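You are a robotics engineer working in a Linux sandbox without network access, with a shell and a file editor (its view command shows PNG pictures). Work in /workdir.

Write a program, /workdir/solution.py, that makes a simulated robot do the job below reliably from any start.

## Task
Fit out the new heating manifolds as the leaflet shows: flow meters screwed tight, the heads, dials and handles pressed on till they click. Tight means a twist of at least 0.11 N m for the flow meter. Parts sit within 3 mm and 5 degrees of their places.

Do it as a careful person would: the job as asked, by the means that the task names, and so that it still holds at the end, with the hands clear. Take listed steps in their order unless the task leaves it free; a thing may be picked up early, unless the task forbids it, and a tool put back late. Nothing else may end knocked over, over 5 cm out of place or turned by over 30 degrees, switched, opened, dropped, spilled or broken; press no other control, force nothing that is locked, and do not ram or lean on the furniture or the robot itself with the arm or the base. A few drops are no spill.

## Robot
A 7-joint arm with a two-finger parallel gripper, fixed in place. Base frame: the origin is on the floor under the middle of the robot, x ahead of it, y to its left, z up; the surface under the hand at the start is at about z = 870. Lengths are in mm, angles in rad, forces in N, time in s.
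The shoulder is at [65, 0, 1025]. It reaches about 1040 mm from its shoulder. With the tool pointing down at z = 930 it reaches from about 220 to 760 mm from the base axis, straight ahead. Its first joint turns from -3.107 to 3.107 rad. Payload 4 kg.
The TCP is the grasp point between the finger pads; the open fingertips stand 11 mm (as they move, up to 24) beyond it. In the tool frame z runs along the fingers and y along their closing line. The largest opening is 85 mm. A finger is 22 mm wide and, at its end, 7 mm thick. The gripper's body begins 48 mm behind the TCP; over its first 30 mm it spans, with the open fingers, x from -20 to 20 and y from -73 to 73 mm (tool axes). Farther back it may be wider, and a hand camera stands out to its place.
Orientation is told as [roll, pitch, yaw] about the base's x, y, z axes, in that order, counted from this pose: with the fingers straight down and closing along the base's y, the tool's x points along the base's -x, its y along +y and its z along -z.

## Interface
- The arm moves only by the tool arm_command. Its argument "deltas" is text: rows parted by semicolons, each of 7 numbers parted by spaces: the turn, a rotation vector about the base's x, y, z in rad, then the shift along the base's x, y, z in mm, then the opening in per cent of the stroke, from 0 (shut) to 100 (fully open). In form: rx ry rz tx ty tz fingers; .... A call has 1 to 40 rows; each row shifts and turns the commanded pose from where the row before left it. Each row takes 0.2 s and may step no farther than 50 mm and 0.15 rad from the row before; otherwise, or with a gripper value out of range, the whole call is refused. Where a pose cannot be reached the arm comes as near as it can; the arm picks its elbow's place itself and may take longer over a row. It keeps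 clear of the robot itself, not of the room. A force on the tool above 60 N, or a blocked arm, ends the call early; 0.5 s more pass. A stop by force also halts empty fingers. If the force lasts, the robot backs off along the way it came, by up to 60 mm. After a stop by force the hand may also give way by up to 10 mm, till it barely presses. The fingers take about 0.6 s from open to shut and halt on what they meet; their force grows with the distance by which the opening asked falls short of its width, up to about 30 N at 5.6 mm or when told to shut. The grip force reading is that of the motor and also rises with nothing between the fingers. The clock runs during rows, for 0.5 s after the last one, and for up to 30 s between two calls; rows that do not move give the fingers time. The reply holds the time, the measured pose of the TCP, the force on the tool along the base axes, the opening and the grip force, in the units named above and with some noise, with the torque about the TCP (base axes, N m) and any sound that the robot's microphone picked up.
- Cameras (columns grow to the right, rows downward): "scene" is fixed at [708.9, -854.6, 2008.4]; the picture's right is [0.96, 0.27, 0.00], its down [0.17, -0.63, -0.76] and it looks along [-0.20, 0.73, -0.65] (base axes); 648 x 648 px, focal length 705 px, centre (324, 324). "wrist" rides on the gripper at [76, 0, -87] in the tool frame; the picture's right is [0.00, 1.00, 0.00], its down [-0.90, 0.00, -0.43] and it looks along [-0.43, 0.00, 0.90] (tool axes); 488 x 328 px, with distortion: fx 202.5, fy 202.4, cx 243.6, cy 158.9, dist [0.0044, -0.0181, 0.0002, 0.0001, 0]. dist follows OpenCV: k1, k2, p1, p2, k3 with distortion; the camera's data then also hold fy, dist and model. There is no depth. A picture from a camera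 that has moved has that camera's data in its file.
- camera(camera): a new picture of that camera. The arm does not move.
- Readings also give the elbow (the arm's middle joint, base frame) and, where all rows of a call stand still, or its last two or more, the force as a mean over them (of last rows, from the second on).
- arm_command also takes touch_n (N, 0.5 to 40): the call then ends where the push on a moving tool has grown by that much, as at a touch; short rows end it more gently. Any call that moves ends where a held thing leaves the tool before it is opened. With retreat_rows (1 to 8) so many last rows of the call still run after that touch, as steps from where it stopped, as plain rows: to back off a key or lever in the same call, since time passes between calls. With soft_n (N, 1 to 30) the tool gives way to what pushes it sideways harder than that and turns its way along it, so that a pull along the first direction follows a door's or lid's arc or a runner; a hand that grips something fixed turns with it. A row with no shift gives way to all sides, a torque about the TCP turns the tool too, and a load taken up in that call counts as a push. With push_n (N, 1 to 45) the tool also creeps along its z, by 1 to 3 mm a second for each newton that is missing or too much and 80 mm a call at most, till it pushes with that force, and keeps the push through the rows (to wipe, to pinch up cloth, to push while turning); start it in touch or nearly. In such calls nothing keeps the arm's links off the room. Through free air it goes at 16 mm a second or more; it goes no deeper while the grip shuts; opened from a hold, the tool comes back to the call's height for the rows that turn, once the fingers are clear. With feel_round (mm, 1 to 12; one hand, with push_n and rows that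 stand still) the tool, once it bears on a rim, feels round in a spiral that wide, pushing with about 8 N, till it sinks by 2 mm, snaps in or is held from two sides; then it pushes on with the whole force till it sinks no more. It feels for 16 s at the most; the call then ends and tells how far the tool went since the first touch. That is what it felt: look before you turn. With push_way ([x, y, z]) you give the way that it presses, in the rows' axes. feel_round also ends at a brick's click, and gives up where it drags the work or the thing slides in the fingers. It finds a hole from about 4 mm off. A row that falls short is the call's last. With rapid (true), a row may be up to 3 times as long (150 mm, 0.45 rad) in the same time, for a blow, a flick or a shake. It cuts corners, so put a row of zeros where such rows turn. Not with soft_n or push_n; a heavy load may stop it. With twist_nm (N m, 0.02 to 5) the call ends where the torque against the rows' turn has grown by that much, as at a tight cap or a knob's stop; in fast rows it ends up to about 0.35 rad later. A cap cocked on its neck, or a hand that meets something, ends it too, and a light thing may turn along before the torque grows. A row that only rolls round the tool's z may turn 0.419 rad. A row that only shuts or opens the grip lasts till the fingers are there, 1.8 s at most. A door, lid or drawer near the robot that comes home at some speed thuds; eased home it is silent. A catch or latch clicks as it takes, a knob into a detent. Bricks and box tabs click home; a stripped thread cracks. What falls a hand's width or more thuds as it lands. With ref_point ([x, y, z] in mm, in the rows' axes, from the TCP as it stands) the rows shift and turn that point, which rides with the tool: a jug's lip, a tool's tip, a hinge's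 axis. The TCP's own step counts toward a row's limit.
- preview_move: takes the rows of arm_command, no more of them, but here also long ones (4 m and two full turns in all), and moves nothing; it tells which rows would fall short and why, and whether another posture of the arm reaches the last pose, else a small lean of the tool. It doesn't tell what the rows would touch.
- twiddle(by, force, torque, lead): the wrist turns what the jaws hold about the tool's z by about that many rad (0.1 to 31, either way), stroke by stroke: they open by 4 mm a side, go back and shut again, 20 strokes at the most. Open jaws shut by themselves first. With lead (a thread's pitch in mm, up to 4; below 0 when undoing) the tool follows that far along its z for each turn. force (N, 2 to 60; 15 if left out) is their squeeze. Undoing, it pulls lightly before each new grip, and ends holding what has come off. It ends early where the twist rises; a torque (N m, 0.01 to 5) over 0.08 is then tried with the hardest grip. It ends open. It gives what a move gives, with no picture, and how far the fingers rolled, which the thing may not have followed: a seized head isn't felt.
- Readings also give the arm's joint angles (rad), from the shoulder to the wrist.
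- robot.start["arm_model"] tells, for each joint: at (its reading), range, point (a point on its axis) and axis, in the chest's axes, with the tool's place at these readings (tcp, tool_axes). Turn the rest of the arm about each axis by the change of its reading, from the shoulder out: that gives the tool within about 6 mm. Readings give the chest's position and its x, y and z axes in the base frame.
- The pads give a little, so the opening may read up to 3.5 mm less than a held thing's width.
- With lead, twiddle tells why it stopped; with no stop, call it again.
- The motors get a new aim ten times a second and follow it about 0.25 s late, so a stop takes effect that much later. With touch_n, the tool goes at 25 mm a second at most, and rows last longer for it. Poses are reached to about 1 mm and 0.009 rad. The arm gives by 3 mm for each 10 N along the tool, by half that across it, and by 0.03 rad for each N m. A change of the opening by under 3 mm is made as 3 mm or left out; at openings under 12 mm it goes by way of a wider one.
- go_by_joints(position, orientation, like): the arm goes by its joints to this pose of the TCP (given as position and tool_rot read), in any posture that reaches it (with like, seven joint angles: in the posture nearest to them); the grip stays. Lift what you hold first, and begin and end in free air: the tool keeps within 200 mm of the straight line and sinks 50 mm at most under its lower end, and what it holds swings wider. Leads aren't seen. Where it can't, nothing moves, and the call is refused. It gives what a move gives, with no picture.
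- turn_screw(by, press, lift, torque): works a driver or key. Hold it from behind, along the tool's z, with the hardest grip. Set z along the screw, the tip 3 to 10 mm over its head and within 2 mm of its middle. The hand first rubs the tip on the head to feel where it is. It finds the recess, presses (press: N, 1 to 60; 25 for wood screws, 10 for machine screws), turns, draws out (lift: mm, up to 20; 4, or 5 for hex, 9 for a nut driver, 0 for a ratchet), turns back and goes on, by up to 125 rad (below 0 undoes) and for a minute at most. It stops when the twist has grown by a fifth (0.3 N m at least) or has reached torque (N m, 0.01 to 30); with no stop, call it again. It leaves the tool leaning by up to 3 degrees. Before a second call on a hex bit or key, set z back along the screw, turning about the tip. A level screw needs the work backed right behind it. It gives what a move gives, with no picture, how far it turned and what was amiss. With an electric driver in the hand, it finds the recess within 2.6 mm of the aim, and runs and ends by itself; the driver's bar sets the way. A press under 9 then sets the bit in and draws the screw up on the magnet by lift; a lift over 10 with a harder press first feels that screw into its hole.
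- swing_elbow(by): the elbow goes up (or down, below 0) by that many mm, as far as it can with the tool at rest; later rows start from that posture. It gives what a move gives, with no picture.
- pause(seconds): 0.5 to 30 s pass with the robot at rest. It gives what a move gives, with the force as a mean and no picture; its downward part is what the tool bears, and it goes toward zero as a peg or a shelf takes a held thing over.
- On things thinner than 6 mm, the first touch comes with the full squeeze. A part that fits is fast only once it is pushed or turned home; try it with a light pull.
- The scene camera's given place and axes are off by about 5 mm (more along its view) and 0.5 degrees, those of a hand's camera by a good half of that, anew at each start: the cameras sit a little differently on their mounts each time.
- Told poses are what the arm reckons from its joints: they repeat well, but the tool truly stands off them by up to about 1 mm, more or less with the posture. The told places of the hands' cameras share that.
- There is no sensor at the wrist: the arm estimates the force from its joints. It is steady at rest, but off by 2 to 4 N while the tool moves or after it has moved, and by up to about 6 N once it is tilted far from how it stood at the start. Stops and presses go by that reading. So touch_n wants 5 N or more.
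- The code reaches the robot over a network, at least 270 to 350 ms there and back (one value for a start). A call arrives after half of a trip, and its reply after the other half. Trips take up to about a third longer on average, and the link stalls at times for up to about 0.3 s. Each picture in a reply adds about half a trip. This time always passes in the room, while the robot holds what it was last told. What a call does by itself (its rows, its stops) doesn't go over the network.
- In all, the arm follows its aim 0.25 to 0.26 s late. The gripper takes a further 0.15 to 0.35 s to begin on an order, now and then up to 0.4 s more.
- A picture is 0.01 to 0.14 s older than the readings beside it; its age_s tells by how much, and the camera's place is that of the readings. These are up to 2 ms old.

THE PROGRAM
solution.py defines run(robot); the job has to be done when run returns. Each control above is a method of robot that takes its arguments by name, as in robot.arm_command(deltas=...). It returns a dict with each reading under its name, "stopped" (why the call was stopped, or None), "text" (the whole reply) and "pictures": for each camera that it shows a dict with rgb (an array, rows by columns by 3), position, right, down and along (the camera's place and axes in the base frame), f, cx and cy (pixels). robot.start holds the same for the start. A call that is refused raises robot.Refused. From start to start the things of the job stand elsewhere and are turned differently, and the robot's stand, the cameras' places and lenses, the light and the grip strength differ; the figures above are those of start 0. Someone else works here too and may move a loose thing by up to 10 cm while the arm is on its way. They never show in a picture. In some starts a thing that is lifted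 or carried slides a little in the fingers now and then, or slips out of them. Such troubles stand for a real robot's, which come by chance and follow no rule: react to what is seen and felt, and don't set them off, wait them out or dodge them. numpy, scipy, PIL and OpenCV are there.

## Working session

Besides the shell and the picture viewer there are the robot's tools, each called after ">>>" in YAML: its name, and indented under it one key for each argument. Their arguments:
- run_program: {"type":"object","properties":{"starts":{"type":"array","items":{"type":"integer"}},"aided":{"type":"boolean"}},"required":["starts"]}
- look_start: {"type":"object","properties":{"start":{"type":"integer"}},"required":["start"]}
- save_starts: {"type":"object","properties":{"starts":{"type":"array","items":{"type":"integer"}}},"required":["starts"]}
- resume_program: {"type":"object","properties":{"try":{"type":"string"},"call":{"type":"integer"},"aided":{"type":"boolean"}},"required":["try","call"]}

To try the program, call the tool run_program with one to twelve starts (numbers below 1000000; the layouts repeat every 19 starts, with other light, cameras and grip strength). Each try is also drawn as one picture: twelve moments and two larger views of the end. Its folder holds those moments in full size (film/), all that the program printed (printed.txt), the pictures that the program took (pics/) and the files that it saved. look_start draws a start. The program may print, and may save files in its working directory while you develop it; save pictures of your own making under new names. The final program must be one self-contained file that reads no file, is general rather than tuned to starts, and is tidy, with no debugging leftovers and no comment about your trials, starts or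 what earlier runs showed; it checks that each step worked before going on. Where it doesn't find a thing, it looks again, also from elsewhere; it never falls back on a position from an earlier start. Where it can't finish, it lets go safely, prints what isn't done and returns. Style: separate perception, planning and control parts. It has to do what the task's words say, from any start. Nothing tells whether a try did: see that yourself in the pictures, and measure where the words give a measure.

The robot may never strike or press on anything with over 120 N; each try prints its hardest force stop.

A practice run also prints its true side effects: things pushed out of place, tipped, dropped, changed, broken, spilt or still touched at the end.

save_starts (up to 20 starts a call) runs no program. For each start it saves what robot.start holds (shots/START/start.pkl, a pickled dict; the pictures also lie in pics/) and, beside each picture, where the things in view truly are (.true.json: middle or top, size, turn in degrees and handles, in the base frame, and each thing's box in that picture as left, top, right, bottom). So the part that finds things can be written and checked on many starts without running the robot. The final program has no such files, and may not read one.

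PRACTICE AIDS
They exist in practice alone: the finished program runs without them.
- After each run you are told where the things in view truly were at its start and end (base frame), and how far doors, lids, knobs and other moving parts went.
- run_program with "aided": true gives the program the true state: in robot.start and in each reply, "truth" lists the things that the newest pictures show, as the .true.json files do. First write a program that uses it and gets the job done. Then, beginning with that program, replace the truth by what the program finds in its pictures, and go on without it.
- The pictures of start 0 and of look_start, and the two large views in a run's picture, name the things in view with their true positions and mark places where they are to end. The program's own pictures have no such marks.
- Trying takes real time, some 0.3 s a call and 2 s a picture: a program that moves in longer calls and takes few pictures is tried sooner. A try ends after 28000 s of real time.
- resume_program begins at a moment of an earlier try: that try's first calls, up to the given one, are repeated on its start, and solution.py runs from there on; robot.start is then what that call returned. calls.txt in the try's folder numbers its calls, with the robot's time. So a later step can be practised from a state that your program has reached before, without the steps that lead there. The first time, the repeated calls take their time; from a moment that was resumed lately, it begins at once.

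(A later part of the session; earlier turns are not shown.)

```bash
cd /workdir/dev; cat src/d_site.py | sed -n 130,276p; cat src/b_models.py
```

```text
        x = least_squares(residuals, x, loss='cauchy', f_scale=spread).x
    moves, correction = unpack(x)
    for view in views:
        view.correct(correction)
    owners = np.concatenate([[k] * len(centres) for _, k, centres, _, _ in sightings])
    return moves, correction, np.bincount(owners[norm(misses(x)) < 0.7], minlength=len(places))


def find_bench(views, manifold):
    """The bench's frame, from its front edge, which runs roughly along the manifolds."""
    edge = [(side * x, y, side) for x in (3, 8) for side in (-1, 1) for y in range(-600, 601, 20)]
    yaws = yaw_of(manifold) + np.linspace(-0.06, 0.06, 25)
    middle = apply(manifold, PLATE.pose[:3, 3])
    bench = search_layers(views, [('wood', 0, edge)], middle - 140 * manifold[:3, 0], 50, yaws, 2)[0][1]
    return bench @ pose(apply(inverse(bench), middle) * Y)


def find_knobs(views, bench):
    """Solids for the knobs, which are rosier than the bench, and for the stretches not seen."""
    cell = 2.0
    x, y = np.meshgrid(BENCH_DEPTH + np.array([3, 6, 9]), np.arange(-800, 801, cell))
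    rosy, count = mosaic(views, 'rosy', apply(bench, np.dstack([x, y, 0 * x + 29])))
    rosy = ndimage.gaussian_filter1d(rosy.mean(1), 3 / cell)
    taken = (rosy - ndimage.median_filter(rosy, int(120 / cell)) > 0.025) | (count.min(1) < 0.9)
    labels = ndimage.label(ndimage.maximum_filter1d(taken, int(10 / cell)))[0]
    return [solid for span, in ndimage.find_objects(labels) for solid in knobs(y[span, 0][[0, -1]])]


def bench_grid(bench, cell):
    """Points all over the stretch of the bench that the arm can reach."""
    x, y = np.meshgrid(np.arange(0, BENCH_DEPTH + 20, cell), np.arange(-740, 741, cell))
    return apply(bench, np.dstack([x, y, 0 * x]))


def find_clutter(views, site):
    """Posts that stand for foreign things. A dark patch too wide for a tool is taken for a mat."""
    cell = 4.0
    grid = bench_grid(site.bench, cell)
    dark = np.uint8(mosaic(views, 'dark', grid)[0] > 0.42)
    for operation, size in ((cv2.MORPH_CLOSE, 13), (cv2.MORPH_OPEN, 9)):
        dark = cv2.morphologyEx(dark, operation, cv2.getStructuringElement(cv2.MORPH_ELLIPSE, (size, size)))
    labels, count = ndimage.label(dark)
    posts = []
    for patch in (grid[labels == label] for label in range(1, count + 1)):
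        middle = patch.mean(0)
        if 2200 < len(patch) * cell ** 2 < 12000 and clearance(site.fixtures(), middle, 200.0) > 150:
            width = 2 * norm(patch - middle).max()
            posts.append(post(width, BENCH_LEVEL, BENCH_LEVEL + 75, 'any', middle[:2]))
    return posts


def find_bare(views, site):
    """Spots on the bench with nothing but wood, or loose parts, round them."""
    cell = 10.0
    grid = bench_grid(site.bench, cell)
    bare = (mosaic(views, 'wood', grid)[0] > 0.5) | (clearance(site.part_solids(), grid) < 30)
    bare = ndimage.uniform_filter(bare.astype(float), 11, mode='constant') > 0.85
    return grid[::2, 7::2][bare[::2, 7::2]]


class Site:
    """Where everything on the bench is, as far as it is known."""

    def __init__(self):
        self.manifold = self.bench = self.block = None
        self.knobs, self.clutter = knobs((-2000, 2000)), []
        self.parts, self.seats = [], []
        self.bare = np.zeros((0, 3))

    def place(self, manifold):
        """Notes where the manifolds are; until it is measured, the bench is guessed from that."""
        self.manifold, self.seats = manifold, seats_on(manifold)
        self.bench = manifold @ pose(PLATE.pose[:3, 3] * Y - 130 * X)

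    @property
    def loose(self):
        return [part for part in self.parts if not part.fitted]

    def wanted(self):
        """The kinds of which some are still to be fitted."""
        return [kind for kind, count in STOCK.items()
                if sum(part.fitted and part.kind is kind for part in self.parts) < count]

    def missing(self):
        """The kinds of which some are not accounted for."""
        return [kind for kind, count in STOCK.items()
                if sum(part.kind is kind for part in self.parts) < count]

    def fill(self, seat, part):
        seat.part, part.pose, part.fitted = part, seat.pose, True

    def vacate(self, seat):
        seat.part.fitted = False
        seat.part = None

    def furniture(self):
        return moved([BENCH_TOP, DRAWERS] + self.knobs + knobs((-2000, 2000), [(260, 900)]), self.bench)

    def fixtures(self):
        block = [] if self.block is None else [BLOCK.moved(self.block)]
        return moved(MANIFOLD, self.manifold) + block + self.clutter

    def part_solids(self, without=()):
        return [solid for part in self.parts if part not in without for solid in part.solids]

    def obstacles(self, without=()):
        return self.furniture() + self.fixtures() + self.part_solids(without)

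    def scenery(self, without=()):
        """What a camera sees; the rows of knobs are mostly gaps, so they hide nothing."""
        return moved([BENCH_TOP, DRAWERS], self.bench) + self.fixtures() + self.part_solids(without)

    def skyline(self):
        """Few and plain solids that cover everything."""
        top = max([80.0] + [apply(part.pose, part.kind.hull)[:, 2].max() - BENCH_LEVEL
                            for part in self.parts if part.fitted])
        return (moved([BENCH_TOP, box((BENCH_DEPTH, 900), (-2000, 2000), (0, 900)),
                       box((-20, 900), (-2000, 2000), (0, 80))], self.bench)
                + [box((-66, 66), (-262, 96), (0, top)).moved(self.manifold)])

    def floor(self, points):
        """The height of the bench, the plate or the block under each point."""
        level = np.full(points.shape[:-1], BENCH_LEVEL)
        for slab in (PLATE.moved(self.manifold), BLOCK.moved(self.block)):
            local = np.abs(slab.local(points))
            over = (local[..., 0] < slab.half[0]) & (local[..., 1] < slab.half[1])
            level = np.where(over, slab.pose[2, 3] + slab.half[2], level)
        return level

    def rest(self, kind, spots, yaws, tilt):
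        """Poses in which a part rests at this tilt with its middle over these spots."""
        leaning = turn(X, tilt) @ pose(-kind.pivot)
        height = self.floor(spots) - apply(leaning, kind.hull)[:, 2].min()
        return pose(spots * (1, 1, 0) + Z * height[..., None]) @ turn(Z, yaws) @ leaning

    def holes(self, kind):
        """Poses in which a part stands in a hole of the block, each with the play it has there."""
        return [(self.block @ pose(hole - Z * kind.shoulder), bore - kind.shank)
                for hole, bore in HOLES if bore > kind.shank]

    def stands(self, kind):
        """Poses in which a part stands in a hole, or loosely on a seat."""
        perches = [seat.perch for seat in self.seats if seat.kind is kind and seat.vacant]
        return [stand for stand, _ in self.holes(kind)] + perches

    def standing(self, part):
        return part.tilt < 0.25 and any(norm((part.pose - T)[:3, 3]) < 7 for T in self.stands(part.kind))


# =============================================================================
# Models
# =============================================================================

# --- The manifolds. Their frame lies on the bench midway between the dial
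# --- pockets; x points from the flow bar to the return bar, y to the ball valves.

BAR = 42.0
FLOW_PORTS = [np.array([-BAR, -58.0 - 50 * i, 76.0]) for i in range(4)]
RETURN_PORTS = [np.array([BAR, -83.0 - 50 * i, 74.0]) for i in range(4)]
POCKETS = {'red': np.array([-BAR, 0.0, 76.0]), 'blue': np.array([BAR, 0.0, 76.0])}
SPINDLES = {'red': np.array([-BAR, 65.0, 76.0]), 'blue': np.array([BAR, 65.0, 76.0])}
PLATE = box((-86, 86), (-305, 106), (0, 12), 'dark')


def manifold_solids():
    solids = [PLATE, box((-62, 62), (-42, -17), (12, 22), 'steel'),
              box((-62, 62), (-270, -245), (12, 22), 'steel')]
    for x in (-BAR, BAR):
        solids += [box((x - 16, x + 16), (-271, 26), (22, 54), 'steel'),
                   rod((x, -285, 38), (x, -271, 38), 31, 'brass'),
                   rod((x, 26, 38), (x, 41, 38), 35, 'brass'),
                   rod((x, 41, 38), (x, 89, 38), 30, 'brass'),
                   rod((x, 89, 38), (x, 103, 38), 35, 'brass'),
                   post(18, 54, 76, 'brass', (x, 0)),
                   post(20, 50, 66, 'brass', (x, 65)),
                   box((x - 3, x + 3), (60, 70), (66, 76), 'steel')]
    for x, y, top in FLOW_PORTS + RETURN_PORTS:
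        solids += [post(28, 54, top, 'brass', (x, y)),
                   rod((x - 41, y, 38), (x - 25, y, 38), 21, 'brass'),
                   rod((x - 25, y, 38), (x - 16, y, 38), 26, 'brass')]
    return solids + [post(34, 54, 62, 'steel', port[:2]) for port in RETURN_PORTS]


MANIFOLD = manifold_solids()

# --- The drilled block. Its frame lies on the bench under the first row of holes.

BLOCK = box((-83, 83), (-22, 156), (0, 26), 'wood')
HOLES = ([(np.array([x, y, 26.0]), 16.6) for y in (0, 60) for x in (-69, -23, 23, 69)]
         + [(np.array([x, 130, 26.0]), 8.6) for x in (-45, 45)])

# --- The bench. Its frame lies on the front edge, with x across the top.

BENCH_LEVEL = 870.0
BENCH_TOP = box((0, 900), (-2000, 2000), (-60, 0), 'wood')
BENCH_DEPTH = 376.0     # as far as the knobs of the drawers at its back
DRAWERS = box((BENCH_DEPTH + 33, 900), (-2000, 2000), (0, 900), 'any')


def knobs(span, rows=((15, 43), (97, 260))):
    """What the drawers' knobs may take up along this span of the bench."""
    return [box((BENCH_DEPTH, BENCH_DEPTH + 35), span, heights, 'any') for heights in rows]


# --- The parts. A part's z runs up from the end that goes on the manifold.


@dataclass(frozen=True, eq=False)
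class Waist:
    """A stretch of a part that the pads can take between them."""
    width: float
    low: float
    high: float
    across: tuple = (1, 0, 0)
    flat: float = 0.0       # the breadth of its faces; none where it is round
    cost: float = 0.0


@dataclass(frozen=True, eq=False)
class Kind:
    name: str
    solids: list
    signs: tuple            # the colours by which it is spotted
    middle: float           # the height of the middle of what shows most
    tilts: tuple            # the angles, in degrees, at which it can rest, the usual one first
    waists: tuple           # the first one is taken for fitting
    tips: float             # the height of the fingertips in that grip
    slant: float = 0.0      # how far that grip may slant
    shoulder: float = 0.0   # the length of the shank, if it has one
    proud: float = 0.0      # how far over its seat it rests before it is made fast
    rim: float = 14.0       # how far over its seat it is held up if it misses the way in

    @cached_property
    def pivot(self):
        return Z * self.middle

    @cached_property
    def lying(self):
        """The tilt at which it lies on its side."""
        return next(tilt for tilt in self.tilts if 60 < tilt < 120)

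    @cached_property
    def shank(self):
        """The diameter of the shank; infinite if it has none."""
        return 2 * self.solids[0].half[0] if self.shoulder else np.inf

    @cached_property
    def round(self):
        return self.solids[0].round

    @cached_property
    def hull(self):
        return np.vstack([solid.outline()[::2 if solid.round else 1] for solid in self.solids])

    @cached_property
    def skin(self):
        return np.vstack([solid.skin(5.0) for solid in self.solids])

    @cached_property
    def patches(self):
        """Middles, normals times areas, and colour numbers of patches of the painted surface."""
        tiles = []
        for solid in self.solids:
            points, normals = solid.patches(6.0)
            bare = clearance(self.solids, points + 0.05 * unit(normals)) > 0
            if solid.colour in PAINTS:
                tiles.append((points[bare], normals[bare], [PAINTS.index(solid.colour)] * bare.sum()))
        points, normals, paints = map(np.concatenate, zip(*tiles))
        return points, normals, paints.astype(int)


PAINTS = ('red', 'blue', 'white', 'brass')

INSERT = Kind('valve insert',
              [post(15.5, 0, 14.5, 'brass').rounded(1.2, 0), post(22, 14.5, 30.7, 'brass').rounded(1, 1.6),
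               post(4, 30.7, 36, 'steel')],
              signs=('brass',), middle=20, tilts=(0, 79), waists=(Waist(22, 15, 30),),
              tips=17.5, slant=0.55, shoulder=14.5)
HEAD = Kind('valve head',
            [post(40.2, 0, 6.2, 'white').rounded(1.8, 0), post(40.2, 6.2, 10.7, 'blue'),
             post(40.2, 10.7, 50.2, 'white').rounded(0, 5.5), post(15.7, 50.2, 53, 'blue'),
             post(30, -0.1, 1, 'dark')],
            signs=('white',), middle=25, tilts=(90, 0, 170), waists=(Waist(40, 1, 47),), tips=20,
            proud=4.5, rim=20)
METER = Kind('flow meter',
             [post(15, 0, 13, 'brass').rounded(2, 0), post(27, 13, 31.6, 'red').rounded(0.5, 2.7),
              post(17.3, 31.6, 66, 'white').rounded(0, 3.1)],
             signs=('red',), middle=24, tilts=(98.5, 0, 180),
             waists=(Waist(27, 13, 31), Waist(17, 33, 63, cost=0.8)),
             tips=22, shoulder=13, proud=4.4, rim=10.5)
DIALS = {colour: Kind(f'{colour} dial',
                      [post(7.3, 0, 16.2, 'brass'), post(40, 16.2, 32, colour).rounded(0.5, 2.6),
                       post(34.8, 32, 32.3, 'white')],
                      signs=(colour, 'white'), middle=24, tilts=(0, 46, 90, 180),
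                      waists=(Waist(40, 16, 32), Waist(7.5, 0, 15, cost=2.0)),
                      tips=19, shoulder=16, proud=4.8, rim=13)
         for colour in ('blue', 'red')}
HANDLES = {colour: Kind(f'{colour} handle',
                        [box((-11, 11), (-8, 8), (0, 16), colour).rounded(1.8, 1.8),
                         box((-27, 27), (-3.2, 3.2), (11.8, 28), colour).rounded(3.2, 3.2)],
                        signs=(colour,), middle=16, tilts=(90, 0, 180),
                        waists=(Waist(16, 0, 16, (0, 1, 0), flat=20), Waist(54, 12, 28, flat=6),
                                Waist(22, 0, 11, flat=14)),
                        tips=4, proud=5, rim=10)
           for colour in ('blue', 'red')}
STOCK = {INSERT: 4, HEAD: 4, METER: 4, **dict.fromkeys([*DIALS.values(), *HANDLES.values()], 1)}


@dataclass(eq=False)
class Part:
    kind: Kind
    pose: np.ndarray
    merit: float = 0.0
    fitted: bool = False
    setbacks: int = 0
    shunned: list = field(default_factory=list)     # poses of the tool in which a grip failed

    @property
    def solids(self):
        return moved(self.kind.solids, self.pose)

    @property
    def middle(self):
        return apply(self.pose, self.kind.pivot)

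    @property
    def tilt(self):
        return angle_between(self.pose[:3, 2], Z)

    def near(self, other):
        return norm(self.middle - other.middle) < 5 and angle_between(self.pose[:3, 2], other.pose[:3, 2]) < 0.3


@dataclass(eq=False)
class Seat:
    """A place on the manifolds. `base` is the seat that has to be filled before it."""
    kind: Kind
    pose: np.ndarray
    base: 'Seat' = None
    part: Part = None

    @property
    def vacant(self):
        return self.part is None and (self.base is None or self.base.part is not None)

    @property
    def perch(self):
        return shifted(self.pose, Z * self.kind.proud)


def seats_on(manifold):
    """All seats, in the order of the leaflet."""
    inserts = [Seat(INSERT, manifold @ pose(port - Z * INSERT.shoulder)) for port in RETURN_PORTS]
    heads = [Seat(HEAD, manifold @ pose(port - Z * 6), base) for port, base in zip(RETURN_PORTS, inserts)]
    meters = [Seat(METER, manifold @ pose(port - Z * 12)) for port in FLOW_PORTS]
    dials = [Seat(kind, manifold @ pose(POCKETS[colour] - Z * kind.shoulder))
             for colour, kind in DIALS.items()]
    handles = [Seat(kind, manifold @ pose(SPINDLES[colour] - Z * 10) @ turn(Z, np.pi / 2))
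               for colour, kind in HANDLES.items()]
    return inserts + heads + meters + dials + handles


# --- The mast on the robot's stand, in the base frame.

MAST = post(90, 740, 1600, at=(-65, 170))
MAST_HEAD = np.array([-30.0, 185, 1500])

# --- The hand, in the tool frame.

STROKE = 85.0
PAD_WIDTH, PAD_LENGTH = 22.0, 37.5
CAMERA_MOUNT = pose((76, 0, -87), frame((-0.43, 0, 0.903), Y))


def fingertip(opening):
    """How far the fingertips stand beyond the TCP at this opening."""
    return np.sqrt(57.5 ** 2 - (opening / 2 - 5.7) ** 2) - 33.0


def link(a, b, width, depth):
    """A bar of the finger linkage between two joints given as (y, z)."""
    a, b = np.array([0, *a], float), np.array([0, *b], float)
    half = np.array([depth, width, norm(b - a) + 0.7 * width]) / 2
    return Solid(pose((a + b) / 2, frame(b - a, X)), half)


def finger_solids(opening):
    """Pads first, then what carries them."""
    face, tip = opening / 2, fingertip(opening)
    knuckle = (62.0, -70 - 0.22 * opening)
    pad = [box((-11, 11), (face, face + 7.5), (tip - PAD_LENGTH, tip)),
           box((-7.5, 7.5), (face + 7.5, face + 13), (tip - PAD_LENGTH, tip - 6))]
    linkage = [box((-14, 14), (face + 1, face + 15), (tip - 51, tip - PAD_LENGTH)),
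               link((face + 8, tip - 46), (face + 25.7, tip - 52), 13, 28),
               link((face + 25.7, tip - 51), knuckle, 14, 28),
               link((13, -77.5), (face + 7.5, tip - 45), 12, 39)]
    other = turn(Z, np.pi)
    return pad + moved(pad, other), linkage + moved(linkage, other)


HAND_BODY = [box((-16, 16), (-19, 19), (-70, -50)),
             box((-20, 20), (-62, 62), (-100, -66)),
             post(77, -250, -103),
             box((-57, -33), (-18, 18), (-123, -85)),
             Solid(CAMERA_MOUNT @ pose((0, 0, -12)), np.array([16.0, 14, 13])),
             link((0, 0), (0, 38), 12, 10).moved(pose((34, 0, -124), frame((0.91, 0, 0.42), Y))),
             box((30, 79), (-52, 52), (-177, -146))]


def hand_solids(opening):
    pads, linkage = finger_solids(opening)
    return pads + linkage + HAND_BODY


@lru_cache(maxsize=None)
def hand_points(opening, coarse=False):
    """Points on the hand at an opening in whole mm, and the berth that each should be given."""
    spacings = (14, 30, 35) if coarse else (4, 7.5, 16)
    groups = [np.vstack([solid.skin(spacing) for solid in solids])
              for solids, spacing in zip((*finger_solids(opening), HAND_BODY), spacings)]
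    return np.vstack(groups), np.repeat((0.0, 1.0, 6.0), [len(group) for group in groups])
```

```bash
cd /workdir/dev; cat src/h_grasp.py
```

```text
# =============================================================================
# Planning: grips, and where to take a part with each
# =============================================================================

@dataclass(frozen=True, eq=False)
class Grip:
    """The tool's pose in a part's frame."""
    tool: np.ndarray
    width: float
    cost: float = 0.0
    fitting: bool = False

    @property
    def slant(self):
        """The angle between the fingers and the way in which the part goes on."""
        return angle_between(self.tool[:3, 2], -Z)

    def cargo(self, kind):
        """Points on the hand and on what it holds, in the tool frame."""
        return np.vstack([hand_points(int(self.width), True)[0], apply(inverse(self.tool), kind.hull)])


def pads_at(spot, approach, across, width, depth, aside=0.0):
    """The tool's pose with a spot between the pads, `depth` behind the fingertips."""
    axes = frame(approach, np.cross(across, approach))
    return pose(spot, axes) @ pose((-aside, 0, depth - fingertip(width)))


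def waist_grips(kind, waist, across):
    first = waist is kind.waists[0]
    line = np.outer(np.arange(waist.low + 0.5, waist.high), Z)
    face = (line + np.outer((-0.4, 0, 0.4), np.cross(across, Z) * waist.flat)[:, None]).reshape(-1, 3)
    if first:
        yield Grip(pads_at(Z * kind.tips, -Z, across, waist.width, 0), waist.width, 0, True)
    middles = line.mean(0) + np.outer((0,) if len(line) < 25 else (-9, 0, 9), Z)
    depths = (2.5, 4, 5.5, 8) if waist.flat else (3, 6.5, 10.5, 16)
    for middle, slant, depth, aside in itertools.product(
            middles, np.radians(np.arange(0, 181, 15)), depths, (-7, -4, 0, 4, 7)):
        approach = rotation_by(np.abs(across) * slant) @ -Z
        tool = pads_at(middle, approach, across, waist.width, depth, aside)
        x, _, z = apply(inverse(tool), face).T
        z = fingertip(waist.width) - z
        inset = np.minimum.reduce([PAD_WIDTH / 2 - np.abs(x), z, PAD_LENGTH - z])
        held = np.sum(ramp(inset, 0, 2) if waist.flat else ramp(inset, 1, 5)) / 3
        if held > 4:
            lever = norm(face[inset > 0].mean(0) - kind.pivot)
            fitting = first and slant <= kind.slant and kind is not METER
            yield Grip(tool, waist.width, waist.cost + 12 / held + lever / 40, fitting)


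def end_grips(kind, across):
    """Grips from end to end. A long part may be taken askew, which gets the fingers into a narrow place."""
    length = kind.hull[:, 2].max()
    swings = (0,) if kind.round else np.radians(np.arange(-60, 61, 15))
    skews, asides = (np.arange(-3, 4) * 0.09, np.arange(-6, 7) * 1.5) if length > 60 else ((0,), (-6, 0, 6))
    for swing, skew, depth, aside in itertools.product(swings, skews, (0.5, 3, 5.5, 10), asides):
        offset = abs(aside) + abs(skew) * length / 2
        if offset < 10.5:
            width = length + round(7 * abs(skew))
            tool = pads_at(Z * length / 2, rotation_by(Z * swing) @ -Y, rotation_by(Y * skew) @ across,
                           width, depth, aside)
            yield Grip(tool, width, 1.0 + 10 / (depth + 3) + offset / 8 + 4 * abs(skew))


@lru_cache(maxsize=None)
def grips_for(kind):
    """Ways to hold a part, apart from turning it about its own axis."""
    def fits(grip):
        points, berths = hand_points(int(grip.width + 2))
        return np.all(clearance(kind.solids, apply(grip.tool, points), 8.0) > berths)

    grips = []
    for side in (1, -1):
        grips += end_grips(kind, side * Z)
        for waist in kind.waists:
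            grips += waist_grips(kind, waist, side * np.array(waist.across, float))
    return [grip for grip in grips if fits(grip)]


@dataclass(eq=False)
class Landing:
    """Where a held part is to go. `manner` is 'fit', 'hole' or 'flat'."""
    pose: np.ndarray
    manner: str
    cost: float
    path: np.ndarray = None
    posture: np.ndarray = None


@dataclass(eq=False)
class Pick:
    """How a part is taken. The path runs from free air, by way of a pose close by, to the grip."""
    grip: Grip
    opening: int
    path: np.ndarray
    way_out: np.ndarray
    posture: np.ndarray
    landing: Landing
    cost: float


@dataclass(eq=False)
class Shove:
    """How a part is pushed along with the shut fingertips. The path ends behind it."""
    path: np.ndarray
    posture: np.ndarray
    shift: np.ndarray
    cost: float


def gap_cost(gap):
    """The risk of passing this close to something."""
    return np.where(gap > 0.3, 6 * np.exp(-gap / 2.2), np.inf)


class Planner:
    """Chooses how to take a part, and where to put it so that it comes nearer to being fitted."""

    TRANSFER = 3.0      # the cost of one more pick
    STANDOFF = 45.0
    LIMB = 62.0         # how near to anything the middle line of the arm may come
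    RUN_UP = 4.0        # how far behind a part the fingertips come down to push it
    RELEASE = 9         # how much wider than a part the fingers open to let it go

    def __init__(self, kinematics, site, router):
        self.kinematics, self.site, self.router = kinematics, site, router

    @staticmethod
    def gaps(solids, tools, opening, coarse=False):
        points, berths = hand_points(int(min(opening, STROKE)), coarse)
        return (clearance(solids, apply(tools, points), 16.0) - berths).min(-1)

    def hazards(self, part):
        """What the hand must keep clear of. Floors are left a little low: fingertips may skim them."""
        return [solid.moved(pose(-3.5 * Z)) if solid.half[0] > 80 and solid.half[2] < 40 else solid
                for solid in self.site.obstacles([part])]

    def wrist_clear(self, tools):
        wrists = apply(tools, -Z * self.kinematics.hand)
        return clearance(self.site.furniture(), wrists, 80.0) > self.LIMB

    def tip_heights(self, tools, widths):
        """How far the lowest corner of the fingertips stands over the floor under it."""
        corners = np.array([(x, y, 0) for x in (-11, 11) for y in (-1, 1)], float)
        widths = np.broadcast_to(widths, len(tools))[:, None, None]
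        corners = corners * (X + Y * (widths / 2 + 5)) + Z * fingertip(widths)
        corners = corners @ np.swapaxes(tools[:, :3, :3], 1, 2) + tools[:, None, :3, 3]
        return (corners[..., 2] - self.site.floor(corners)).min(-1)

    def free_spots(self, part):
        """A few bare places on the bench, far from everything and easy to reach, with their costs."""
        spots = self.site.bare
        room = clearance(self.site.obstacles([part])[1:], spots + Z * 15, 110.0)
        radius = norm((spots - self.kinematics.shoulder)[:, :2])
        cost = (110 - room) / 40 + np.abs(radius - 520) / 150 + norm(spots - part.middle) / 900
        chosen = []
        for i in np.argsort(cost):
            if room[i] > 48 and all(norm(spots[i] - spots[j]) > 70 for j in chosen):
                chosen.append(i)
        return spots[chosen[:6]], cost[chosen[:6]]

    def rests(self, part, seat, attitude=None):
        """Poses in which the part could be left, as (poses, manners, costs).

        A part that is held awkwardly may at a pinch be put down in its present attitude.
        """
        kind, spins = part.kind, turn(Z, circle(24))
        options = [] if seat is None else [((seat.pose @ spins)[::1 if kind.round else 12], 'fit', 0.0)]
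        others = self.site.part_solids([part])
        for stand, play in self.site.holes(kind):
            crowding = 60 - clearance(others, apply(stand, kind.pivot))
            if crowding < 29:
                options.append((stand @ spins, 'hole', self.TRANSFER + crowding / 15 + 0.5 * (play < 2)))
        for spot, cost in zip(*self.free_spots(part)):
            shaky = 0 if not kind.shoulder else 45 / kind.shank
            options.append((self.site.rest(kind, spot, circle(24), 0), 'flat',
                            self.TRANSFER + 0.4 * cost + shaky))
            lying = self.site.rest(kind, spot, circle(12), np.radians(kind.lying))
            options.append((np.concatenate([lying, lying @ turn(Z, np.pi)]), 'flat',
                            2 * self.TRANSFER + 1.5 + 0.4 * cost))
            if attitude is not None:
                level = pose(rotation=attitude[:3, :3]) @ pose(-kind.pivot)
                lift = Z * -apply(level, kind.hull)[:, 2].min()
                options.append((pose(spot + lift) @ spins @ level, 'flat', 4 * self.TRANSFER + cost))
        poses = np.concatenate([poses for poses, _, _ in options])
        manners = np.concatenate([[manner] * len(poses) for poses, manner, _ in options])
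        costs = np.concatenate([[cost] * len(poses) for poses, _, cost in options])
        return poses, manners, costs + np.where(manners == 'fit', 0, self.next_strain(kind, poses))

    def next_strain(self, kind, poses):
        """How awkward it will be to take the part on from each of these rests."""
        slants = np.where(poses[:, 2, 2] > 0.9, 0, np.pi / 4)
        tools = [poses @ turn(Z, spin) @ turn(X, slants) @ pads_at(kind.pivot, -Z, side, 30, 8)
                 for spin in (0, np.pi) for side in (X, -X)]
        tools = np.array(tools)
        ease = self.kinematics.ease(tools)
        ease[tools[..., 2, 2] > -0.4] = np.inf
        ease += gap_cost(self.gaps(self.site.furniture()[1:], tools, 50, True))
        return np.minimum(ease.min(0), 20)

    def landing(self, part, grip, rests, limit=np.inf):
        """The best place to take a part to in this grip, or None."""
        poses, manners, costs = rests
        tools = poses @ grip.tool
        lean = angle_between(tools[:, :3, 2], -Z)
        costs = costs + 2.5 * np.maximum(lean - 0.7, 0) + 0.3 * lean + 0.4 * (tools[:, 2, 0] < -0.3)
        usable = (costs < limit) & (lean < 1.45) & (np.abs(tools[:, 2, 1]) < 0.2) & self.wrist_clear(tools)
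        usable &= ((manners != 'fit') | grip.fitting) & (self.tip_heights(tools, grip.width) > 1.2)
        if not usable.any():
            return None
        poses, manners, tools, costs = poses[usable], manners[usable], tools[usable], costs[usable]
        costs = costs + self.kinematics.ease(tools)
        solids, best = self.hazards(part), None
        order = np.argsort(costs)[:np.sum(costs < limit)]
        for batch in np.array_split(order, len(order) // 16 + 1):
            batch = batch[costs[batch] < limit]
            batch = batch[self.gaps(solids, tools[batch], grip.width + self.RELEASE, True) > 0]
            gaps = self.gaps(solids, tools[batch], grip.width + self.RELEASE)
            for cost, i in sorted(zip(costs[batch] + gap_cost(gaps), batch)):
                if cost < limit:
                    near = shifted(tools[i], Z * (self.STANDOFF - 10))
                    path = np.array([self.router.aloft(near, grip.cargo(part.kind)), near, tools[i]])
                    joints = self.run_in(path, solids, grip.width + self.RELEASE)
                    if joints is not None:
                        best, limit = Landing(poses[i], manners[i], cost, path, joints), cost
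        return best

    def run_in(self, path, solids, opening):
        """The posture in which to begin a path, or None if the path can't be run."""
        steps = np.concatenate([np.linspace(path[0], path[1], 4), np.linspace(path[1], path[2], 3)[1:]])
        joints = self.kinematics.follow(steps)
        if joints is None or self.gaps(solids, steps[:-1], opening, True).min() < 0.3:
            return None
        if clearance(solids, self.kinematics.limbs(joints), 80.0).min() < self.LIMB:
            return None
        if clearance(self.kinematics.body, apply(steps, hand_points(85, True)[0])).min() < 15:
            return None
        return joints[0]

    def way_in(self, part, tool, opening, solids):
        """The direction from which the open hand comes best, and the gap on that way."""
        ways = np.array([-tool[:3, 2], Z])
        tools = shifted(tool, ways[:, None] * np.array([7, 15, 25, 36, self.STANDOFF])[:, None])
        gaps = self.gaps(solids, tools, opening).min(1)
        gaps[self.gaps(part.solids, tools, opening).min(1) < 1] = 0
        choice = np.argmax(np.minimum(gaps, 6) + (0.5, 0))
        return ways[choice], gaps[choice]

    def way_out(self, part, tool, width, solids):
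        """The direction in which the held part comes free best, and how deep it rubs on that way."""
        if self.site.standing(part):
            return Z, 0.0
        ways = np.vstack([Z, unit(Z + heading(circle(8)) * 0.5), unit(Z + heading(circle(8)) * 1.3)])
        moves = ways[:, None] * np.array([4, 9, 15, 23, 33, self.STANDOFF])[:, None]
        rubs = np.maximum(self.rubs(part, moves, solids).max(1),
                          1 - self.gaps(solids, shifted(tool, moves), width, True).min(1))
        choice = np.argmin(rubs + 2.5 * (1 - ways[:, 2]))
        return ways[choice], rubs[choice]

    @staticmethod
    def rubs(part, moves, solids):
        """How deep a part would rub on these solids after each of these moves."""
        skin = apply(part.pose, part.kind.skin)
        touching = np.minimum(clearance(solids, skin, 5.0), 1.5)
        return np.maximum(touching - clearance(solids, skin + moves[..., None, :], 5.0), 0).max(-1)

    def pick(self, part, seat):
        """The best way to take a part on toward its seat (or, with none, out of the way), or None."""
        kind, grips = part.kind, grips_for(part.kind)
        rests = self.rests(part, seat)
        solids = self.hazards(part)
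        spins = part.pose @ turn(Z, circle(36 if kind.round else 2))
        tools = (spins[:, None] @ np.array([grip.tool for grip in grips])).reshape(-1, 4, 4)
        numbers = np.tile(np.arange(len(grips)), len(spins))
        lean = angle_between(tools[:, :3, 2], -Z)
        usable = (lean < 1.2) & (np.abs(tools[:, 2, 1]) < 0.5) & self.wrist_clear(tools)
        widths = np.array([grip.width for grip in grips])[numbers]
        usable[usable] = self.tip_heights(tools[usable], widths[usable]) > 1.2
        tools, numbers, lean = tools[usable], numbers[usable], lean[usable]
        costs = np.array([grip.cost for grip in grips])[numbers] + self.kinematics.ease(tools)
        costs += 2.5 * np.maximum(lean - 0.7, 0) + 0.3 * lean + 2 * np.abs(tools[:, 2, 1])
        costs += 0.4 * (tools[:, 2, 0] < -0.3)
        for tool in part.shunned:
            costs += 2 * (norm(turn_between(tool, tools)) < 0.3) * (norm((tools - tool)[:, :3, 3]) < 15)
        bounds = costs + np.array([self.least_onward(grip) for grip in grips])[numbers]

        best, limit, landings = None, 30.0, {}
        order = np.argsort(bounds)[:np.sum(bounds < limit)]
        for batch in np.array_split(order, len(order) // 60 + 1):
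            options = self.clear_grips(batch[bounds[batch] < limit], tools, numbers, grips, solids)
            for risk, i, opening in sorted(options, key=lambda option: option[0] + bounds[option[1]]):
                if bounds[i] + risk >= limit - 0.1:
                    break
                grip = grips[numbers[i]]
                if grip not in landings:
                    landings[grip] = self.landing(part, grip, rests, limit - grip.cost)
                if landings[grip] is None or costs[i] + risk + landings[grip].cost >= limit - 0.1:
                    continue
                way_in, gap = self.way_in(part, tools[i], opening, solids)
                way_out, rub = self.way_out(part, tools[i], grip.width, solids)
                cost = costs[i] + risk + landings[grip].cost + 0.5 * gap_cost(gap) + 0.6 * rub
                if cost < limit:
                    near = shifted(tools[i], way_in * self.STANDOFF)
                    path = np.array([self.router.aloft(near, hand_points(opening, True)[0]), near, tools[i]])
                    joints = self.run_in(path, solids, opening)
                    if joints is not None:
                        best = Pick(grip, opening, path, way_out, joints, landings[grip], cost)
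                        limit = cost
        return best

    def least_onward(self, grip):
        """A lower bound on the cost of what follows a pick in this grip."""
        if grip.fitting:
            return 0.3 * grip.slant
        standing = self.TRANSFER + 2.5 * max(grip.slant - 0.7, 0) + 0.3 * grip.slant
        return standing if grip.slant < 1.45 else 2 * self.TRANSFER + 1.5

    def clear_grips(self, batch, tools, numbers, grips, solids):
        """Those of a batch of tool poses that touch nothing, as (risk, index, opening)."""
        options = []
        widths = np.array([grips[number].width for number in numbers[batch]])
        for width in set(widths):
            group = batch[widths == width]
            group = group[self.gaps(solids, tools[group], width, True) > 0]
            shut = self.gaps(solids, tools[group], width)
            group, shut = group[shut > 0.3], shut[shut > 0.3]
            for play, risk in ((16, 0.0), (9, 0.5), (5, 1.8)):
                opening = int(min(width + play, STROKE))
                risks = risk + gap_cost(np.minimum(shut, self.gaps(solids, tools[group], opening)))
                options += [(r, i, opening) for r, i in zip(risks, group) if np.isfinite(r)]
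                better = risks > risk + 0.6
                group, shut = group[better], shut[better]
        return options

    def shove(self, part, limit):
        """The best way to push a part to where a pick costs less than the limit, or None."""
        site, solids, start = self.site, self.hazards(part), part.pose
        moves = heading(yaw_of(site.manifold) + circle(24))[:, None] * np.arange(20, 81, 10)[:, None]
        ends = part.middle + moves
        rubs = np.maximum.accumulate(self.rubs(part, moves, solids), 1)
        now, then = (apply(inverse(site.bench), points)[..., 0] for points in (part.middle, ends))
        safe = (rubs < 5) & (then > min(now - 3, 100)) & (site.floor(ends) == site.floor(part.middle))
        costs = rubs + norm(moves) / 25 - clearance(solids[1:], ends + Z * 15, 70.0) / 8
        shoves, tried = [], []
        for shift in moves[safe][np.argsort(costs[safe])]:
            if len(shoves) < 5 and len(tried) < 20 and all(norm(shift - other) > 19 for other in tried):
                tried.append(shift)
                shoves += filter(None, [self.fingertips_behind(part, shift, solids)])
        best = None
        for shove in shoves:
            part.pose = shifted(start, shove.shift)
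            pick = self.pick(part, None)
            part.pose = start
            cost = (pick.cost if pick else 40) + norm(shove.shift) / 25 + shove.cost / 3
            if cost < limit:
                best, limit = shove, cost
        return best

    def fingertips_behind(self, part, shift, solids):
        """How the shut fingertips can be set behind a part and moved by this shift, or None."""
        way, floor = unit(shift), self.site.floor(part.middle)
        leans = np.vstack([-Z] + [unit(heading(yaw_of(self.site.bench) + circle(4)) * slope - Z)
                                  for slope in (0.3, 0.7)])
        tools = (pose(part.middle, frame(leans, way))[:, None] @ turn(Z, circle(4))).reshape(-1, 4, 4)
        tools = tools @ pose(-Z * fingertip(0))
        points, berths = hand_points(0)
        tips = points[(berths == 0) & (points[:, 2] > 0)][::3]
        tools = shifted(tools, Z * (floor - apply(tools, tips)[..., 2].min(1))[:, None])
        heights = np.arange(2.5, apply(part.pose, part.kind.hull)[:, 2].max() - floor - 4, 4)
        tools = shifted(tools[np.isfinite(self.kinematics.ease(tools)), None], np.outer(heights, Z))
        tools = shifted(tools.reshape(-1, 1, 4, 4), np.outer(np.arange(0, -66, -3), way))
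        gaps = clearance(part.solids, apply(tools, tips), 5.0).min(-1)
        first = np.argmax(gaps > self.RUN_UP - 1, 1)
        tools, bites = tools[np.arange(len(first)), first], -gaps.min(1)
        tools, bites = tools[bites > 2], bites[bites > 2]
        sweeps = shifted(tools[:, None], np.linspace(0 * way, shift + self.RUN_UP * way, 5))
        costs = self.kinematics.ease(tools) + 3 * angle_between(tools[:, :3, 2], -Z) + 8 / bites
        costs += (apply(tools, tips)[..., 2].min(1) - floor) / 8
        costs += gap_cost(self.gaps(solids, sweeps, 0, True).min(1))
        for i in np.argsort(costs)[:min(np.isfinite(costs).sum(), 8)]:
            near = shifted(tools[i], -tools[i, :3, 2] * self.STANDOFF)
            path = np.array([self.router.aloft(near, hand_points(0, True)[0]), near, tools[i]])
            if self.gaps(solids, sweeps[i], 0).min() > 1.5:
                joints = self.run_in(path, solids + part.solids, 0)
                if joints is not None:
                    return Shove(path, joints, shift, costs[i])
        return None

    def adjusted(self, part, pick, change):
        """The last two poses of a pick's path once the part is known better, or (None, None)."""
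        tool = change @ pick.path[2]
        tool = shifted(tool, Z * max(1.2 - self.tip_heights(tool[None], pick.grip.width)[0], 0))
        if self.gaps(self.hazards(part), tool, pick.opening) < -0.7:
            return None, None
        return shifted(tool, (pick.path[1] - pick.path[2])[:3, 3]), tool

    def still_lands(self, part, grip, before, landing):
        """Whether a landing planned for one grip will do for another."""
        tool = landing.pose @ grip.tool
        return grip is before or (
            norm(turn_between(before.tool, grip.tool)) < 0.2
            and self.gaps(self.hazards(part), tool, grip.width + self.RELEASE) > 0
            and self.tip_heights(tool[None], grip.width)[0] > 0.5
            and np.isfinite(self.kinematics.ease(tool)))

    def way_off(self, part, tool, opening):
        """The shift that draws the open fingers clear of a part."""
        way = self.way_in(part, tool, int(opening), self.hazards(part))[0]
        return way * self.STANDOFF
```

```bash
cd /workdir/dev; cat src/g_motion.py; cat L.py; cat ed.py
```

```text
# =============================================================================
# Planning: postures, routes and points of view
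# =============================================================================

class Kinematics:
    """The arm's geometry, as told at the start."""

    SWIVELS = np.array([0, 0.2, -0.2, 0.45, -0.45, 0.75, -0.75])

    def __init__(self, start):
        model = start['arm_model']
        chest = pose(start['chest position'], np.array(start['chest axes']).T)
        self.at = np.array(model['at'])
        self.points = apply(chest, model['point'])
        self.axes = unit(np.array(model['axis']) @ chest[:3, :3].T)
        tool_axes = Rotation.from_matrix(np.array(model['tool_axes']).T).as_matrix()
        self.tool = chest @ pose(model['tcp'], tool_axes)
        self.low, self.high = np.array(model['range']).T + [[0.07], [-0.07]]
        self.low[3], self.low[5] = 0.2, 0.2
        self.shoulder = np.array([*self.points[0, :2], self.points[1, 2]])
        chain = np.vstack([self.points[[1, 3, 5]], self.tool[:3, 3]])
        self.upper, self.fore, self.hand = norm(np.diff(chain, axis=0))
        self.body = [post(130, 600, self.shoulder[2] + 70, at=self.shoulder[:2]), MAST]
        self.barred = [(MAST_HEAD, 170.0)]      # balls that the elbow has to keep out of

    def forward(self, joints):
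        """The tool's pose, and a point on each joint's axis with that axis."""
        T = np.eye(4)
        points, axes = [], []
        for i, (point, axis) in enumerate(zip(self.points, self.axes)):
            spin = rotation_by(np.multiply.outer(joints[..., i] - self.at[i], axis))
            T = T @ pose(point - spin @ point, spin)
            points.append(apply(T, point))
            axes.append(T[..., :3, :3] @ axis)
        return T @ self.tool, np.stack(points, -2), np.stack(axes, -2)

    def guesses(self, tools):
        """Nearly right postures for each pose, one for each swivel of the elbow."""
        tools = tools[..., None, :, :]
        reach = tools[..., :3, 3] - self.hand * tools[..., :3, 2] - self.shoulder
        length, along = norm(reach)[..., None], unit(reach)
        above = unit(Z - along * along[..., 2:])
        cosine = np.clip((self.upper ** 2 + length ** 2 - self.fore ** 2)
                         / (2 * self.upper * length), -1, 1)
        swivel = self.SWIVELS[:, None]
        upper = cosine * along + np.sqrt(1 - cosine ** 2) * (
            np.cos(swivel) * above + np.sin(swivel) * np.cross(along, above))
        sign = np.where(np.sum(upper[..., :2] * along[..., :2], -1) < 0, -1, 1)
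        q1 = np.arctan2(sign * upper[..., 1], sign * upper[..., 0])
        q2 = sign * np.arccos(np.clip(upper[..., 2], -1, 1))
        axes = (turn(Z, q1) @ turn(Y, q2))[..., :3, :3]
        fore = np.einsum('...ji,...j->...i', axes, unit(reach - self.upper * upper))
        q3, q4 = -np.arctan2(fore[..., 1], fore[..., 0]), np.arccos(np.clip(fore[..., 2], -1, 1))
        axes = axes @ (turn(Z, -q3) @ turn(Y, q4))[..., :3, :3]
        rest = np.swapaxes(axes, -1, -2) @ tools[..., :3, :3] * (-1, -1, 1)
        return np.stack([q1, q2, q3, q4, -np.arctan2(rest[..., 1, 2], rest[..., 0, 2]),
                         np.arccos(np.clip(rest[..., 2, 2], -1, 1)),
                         -np.arctan2(rest[..., 2, 1], -rest[..., 2, 0])], -1)

    def upper_arm(self, joints):
        lean = joints[..., 1:2]
        return self.upper * (heading(joints[..., 0]) * np.sin(lean) + Z * np.cos(lean))

    def bar(self, joints):
        """Keeps the elbow away, from now on, from where it is in this posture."""
        self.barred.append((self.shoulder + self.upper_arm(joints), 25.0))

    def elbow_room(self, joints):
        """Clearance of the upper arm from the mast, and of the elbow from where it is barred."""
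        arm = self.upper_arm(joints)
        return np.min([norm(self.shoulder + arm - centre) - radius for centre, radius in self.barred]
                      + [MAST.distance(self.shoulder + share * arm) - 55 for share in (0.6, 0.8, 1)], 0)

    def strain(self, joints):
        """How awkward a posture is; infinite beyond the limits."""
        room = np.minimum(joints - self.low, self.high - joints)
        room = np.concatenate([room, self.elbow_room(joints)[..., None] / 100], -1)
        cost = np.sum(np.maximum(0.3 - room, 0), -1) * 3
        cost = cost + 0.6 * np.abs(joints[..., 2]) + 0.15 * np.abs(joints[..., 4])
        return np.where((room.min(-1) < 0) | (np.abs(joints[..., 2]) > 1.5), np.inf, cost)

    def ease(self, tools):
        """The least strain with which each pose is reached."""
        return self.strain(self.guesses(tools)).min(-1)

    def solve(self, tools, joints):
        """Exact postures near the given ones; not a number where there is none."""
        joints = joints.copy()
        weights = np.array([1, 1, 0.3, 1, 1, 1, 1])
        for _ in range(12):
            now, points, axes = self.forward(joints)
            error = np.concatenate([(tools - now)[..., :3, 3] / 300, turn_between(now, tools)], -1)
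            if np.abs(error).max() < 2e-4:
                break
            swings = np.cross(axes, now[..., None, :3, 3] - points) / 300
            jacobian = np.concatenate([swings, axes], -1) * weights[:, None]
            square = np.swapaxes(jacobian, -1, -2) @ jacobian + 2e-4 * np.eye(6)
            step = (jacobian @ np.linalg.solve(square, error[..., None]))[..., 0] * weights
            joints += np.clip(step, -0.3, 0.3)
        return np.where(np.abs(error).max(-1, keepdims=True) < 1e-3, joints, np.nan)

    def follow(self, tools, near=None):
        """Postures with one swivel for a short run of poses, or None."""
        options = self.guesses(tools)
        cost = self.strain(options).max(0) + 2 * np.abs(np.diff(options, axis=0)).sum(0).max(-1)
        if near is not None:
            cost = cost + 0.1 * np.abs(options[0] - near).max(-1)
        for choice in np.argsort(cost)[:3]:
            if np.isfinite(cost[choice]):
                joints = self.solve(tools, options[:, choice])
                if np.all(np.isfinite(self.strain(joints))) \
                        and np.abs(joints - joints[0]).max() < 1.5:
                    return joints
        return None

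    def limbs(self, joints):
        """Centres of balls of about 55 mm radius that cover the arm."""
        tool, points, _ = self.forward(joints)
        elbow, wrist = points[..., 3, :], points[..., 5, :]
        runs = [np.linspace(points[..., 1, :], elbow, 6)[2:], np.linspace(elbow, wrist, 7)[1:],
                [apply(tool, (0, 0, -260))]]
        return np.moveaxis(np.concatenate(runs), 0, -2)


class Router:
    """Finds ways through the free air above the work."""

    MARGIN = 18.0

    def __init__(self, kinematics, site):
        self.kinematics, self.site = kinematics, site
        self.random = np.random.default_rng(0)

    def room(self, joints, points):
        """Clearance of the arm, and of these points that ride with the tool."""
        tool = self.kinematics.forward(joints)[0]
        limbs = clearance(self.site.furniture(), self.kinematics.limbs(joints), 120.0) - 55
        return np.min([self.headroom(tool, points), limbs.min(-1),
                       self.kinematics.elbow_room(joints) + self.MARGIN], 0)

    def headroom(self, tools, points):
        solids = self.site.skyline() + self.kinematics.body
        return clearance(solids, apply(tools, points), 30.0).min(-1)

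    def aloft(self, tool, points):
        """The pose above this one, and out from between the knobs, from which the arm may swing."""
        bench = self.site.bench
        deep = max(apply(inverse(bench) @ tool, points)[:, 0].max() + 6 - BENCH_DEPTH, 0)
        tools = shifted(tool, np.outer(np.arange(0, 200, 10), Z) - deep * bench[:3, 0])
        roofs = [solid for solid in self.site.skyline() if solid.half[2] < 200]
        clear = clearance(roofs, apply(tools, points), 30.0).min(-1) > self.MARGIN + 2
        return tools[clear.argmax()] if clear.any() else tools[-1]

    def route(self, start, goal, points):
        """Postures between which the joints may turn evenly; none if no way is found."""
        ends = self.room(np.array([start, goal]), points)

        def free(a, b):
            path = np.linspace(a, b, int(np.abs(b - a).max() / 0.05) + 2)
            slack = np.minimum(ends[0] - 3 + 60 * np.abs(path - start).max(1),
                               ends[1] - 3 + 60 * np.abs(path - goal).max(1))
            return np.all(self.room(path, points) >= np.minimum(self.MARGIN, slack))

        if free(start, goal):
            return [goal]
        count = 240
        spread = np.outer(np.linspace(0.1, 1, count), (0.3, 0.6, 0.3, 0.7, 0.8, 0.7, 1))
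        vias = start + np.outer(self.random.uniform(0, 1, count), goal - start)
        vias += spread * self.random.normal(size=(count, 7))
        vias = np.clip(vias, self.kinematics.low, self.kinematics.high)
        vias = vias[self.room(vias, points) > self.MARGIN + 5]
        places = self.kinematics.forward(np.vstack([start, goal, vias]))[0][:, :3, 3]
        cost = norm(vias - start) + norm(vias - goal)
        cost += (norm(places[2:] - places[0]) + norm(places[2:] - places[1])) / 150
        cost += np.maximum(-apply(inverse(self.site.bench), places[2:])[:, 0], 0) / 30
        firsts, lasts = [], []
        for via in vias[np.argsort(cost)[:60]]:
            there, onward = free(start, via), free(via, goal)
            if there and onward:
                return [via, goal]
            firsts += [via] * bool(there)
            lasts += [via] * bool(onward)
        for first, last in itertools.product(firsts[:8], lasts[:8]):
            if free(first, last):
                return [first, last, goal]
        return []

    def outlooks(self, target, distance, joints, points, side=Z, upward=None, blockers=()):
        """Postures from which the hand's camera sees the target, the best first.

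        `side` is where the camera had best stand as seen from the target, and
        `upward` the way in which the top of the picture had best point.
        """
        sides = np.vstack([Z] + [Z * np.cos(lean) + heading(circle(12)) * np.sin(lean)
                                 for lean in (0.22, 0.45, 0.7, 0.95)])
        around = target + np.vstack([heading(circle(6)) * 12, Z * 5])
        shut = np.array([hidden(blockers, target + distance * s, around).mean() for s in sides])
        cameras, costs = [], []
        for further, aim in itertools.product((1, 1.25, 1.6), (0, 0.25, 0.5, -0.3)):
            base = pose(target + sides * distance * further, frame(-sides, X + 0.01 * Y))
            cameras.append(base[:, None] @ turn(Z, circle(16)) @ turn(X, -aim))
            cost = 2.5 * angle_between(sides, side) + 6 * shut + 3 * (further - 1)
            costs.append(np.repeat(cost + 0.5 * abs(aim - 0.15), 16))
        cameras, cost = np.reshape(cameras, (-1, 4, 4)), np.concatenate(costs)
        if upward is not None:
            cost += angle_between(-cameras[:, :3, 1], upward)
        tools = cameras @ inverse(CAMERA_MOUNT)
        options = self.kinematics.guesses(tools)
        efforts = 0.5 * self.kinematics.strain(options) + 0.25 * np.abs(options - joints).max(-1)
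        cost += efforts.min(1)
        order = np.argsort(cost)[:np.isfinite(cost).sum()]
        for batch in np.array_split(order, len(order) // 40 + 1):
            batch = batch[self.headroom(tools[batch], points) > self.MARGIN]
            for index in batch:
                posture = self.kinematics.solve(tools[index], options[index, efforts[index].argmin()])
                if np.isfinite(self.kinematics.strain(posture) + posture.sum()) \
                        and self.room(posture, points) > self.MARGIN:
                    yield posture
from data import *
import os,time
K={k.name:k for k in STOCK}
def run_dir(tag):
    tag=str(tag)
    if '_' in tag:
        a,b=tag.split('_'); return f'/workdir/runs/{int(a):03d}_start{b}'
    return sorted(glob.glob(f'/workdir/runs/*_start{tag}'))[-1]
def stream(tag):
    f=open(run_dir(tag)+'/log.pkl','rb'); out=[]
    while True:
        try: out.append(pickle.load(f))
        except Exception: return out
def site_of(d):
    s=Site(); s.manifold,s.bench,s.block,s.bare=d['M'],d['bench'],d['block'],d['bare']
    s.clutter=[Solid(p,h,True,'any') for p,h in d['clutter']]
    if 'knobs' in d: s.knobs=[Solid(p,h,False,'any') for p,h in d['knobs']]
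    s.parts=[Part(K[n],T,m,f) for n,T,m,f in d['parts']]; s.seats=seats_on(s.manifold)
    for seat,i in zip(s.seats,d.get('seats',[])): seat.part=None if i is None else s.parts[i]
    return s
class Log:
    def __init__(s,tag):
        s.items=stream(tag); s.start=s.items[0][2]; s.pics={}; s.calls={}; s.sites=[]; s.inhand=[]; n=0; last=s.start; s.correction=np.eye(4)
        for name,kw,r in s.items[1:]:
            if name=='site': s.sites.append((n,kw,r)); s.correction=r['correction']; continue
            if name=='inhand': s.inhand.append((n,kw,r)); continue
            n+=1; s.calls[n]=(name,kw,r)
            if isinstance(r,str): continue
            if 'grip_width' in r: last=r
            if name=='camera' and kw['camera']=='wrist': s.pics[n]=(r['pictures']['wrist'],tool_of(last),min(85,max(0,last['grip_width'])))
    def view(s,n): return View(*s.pics[n],s.correction)
    def site(s,n): return site_of([r for m,kw,r in s.sites if m<=n][-1])
    def show(s,a,b):
        M=inverse(s.sites[0][2]['M'])
        for n in range(a,b+1):
            name,kw,r=s.calls[n]
            k={x:y for x,y in kw.items() if x not in('deltas','like','position','orientation','push_way')}
            if isinstance(r,str) or name=='camera': print(n,name,r if isinstance(r,str) else ''); continue
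            T=M@tool_of(r); extra={x:y for x,y in r.items() if y and x not in ('time','position','tool_rot','ft_force','torque','grip_width','finger_force','joint angles','elbow','chest position','chest axes','text','pictures','mean force','truth')}
            print(n,name[:6],k,T[:3,3].round(1),'z',T[:3,2].round(2),'F',r['ft_force'],'w',r['grip_width'],str(extra)[:150])
def sub(f,a,b,n=1):
    p='/workdir/dev/src/'+f; s=open(p).read(); assert s.count(a)>=1,(f,a); assert n==0 or s.count(a)==n,(f,a,s.count(a)); open(p,'w').write(s.replace(a,b))
```

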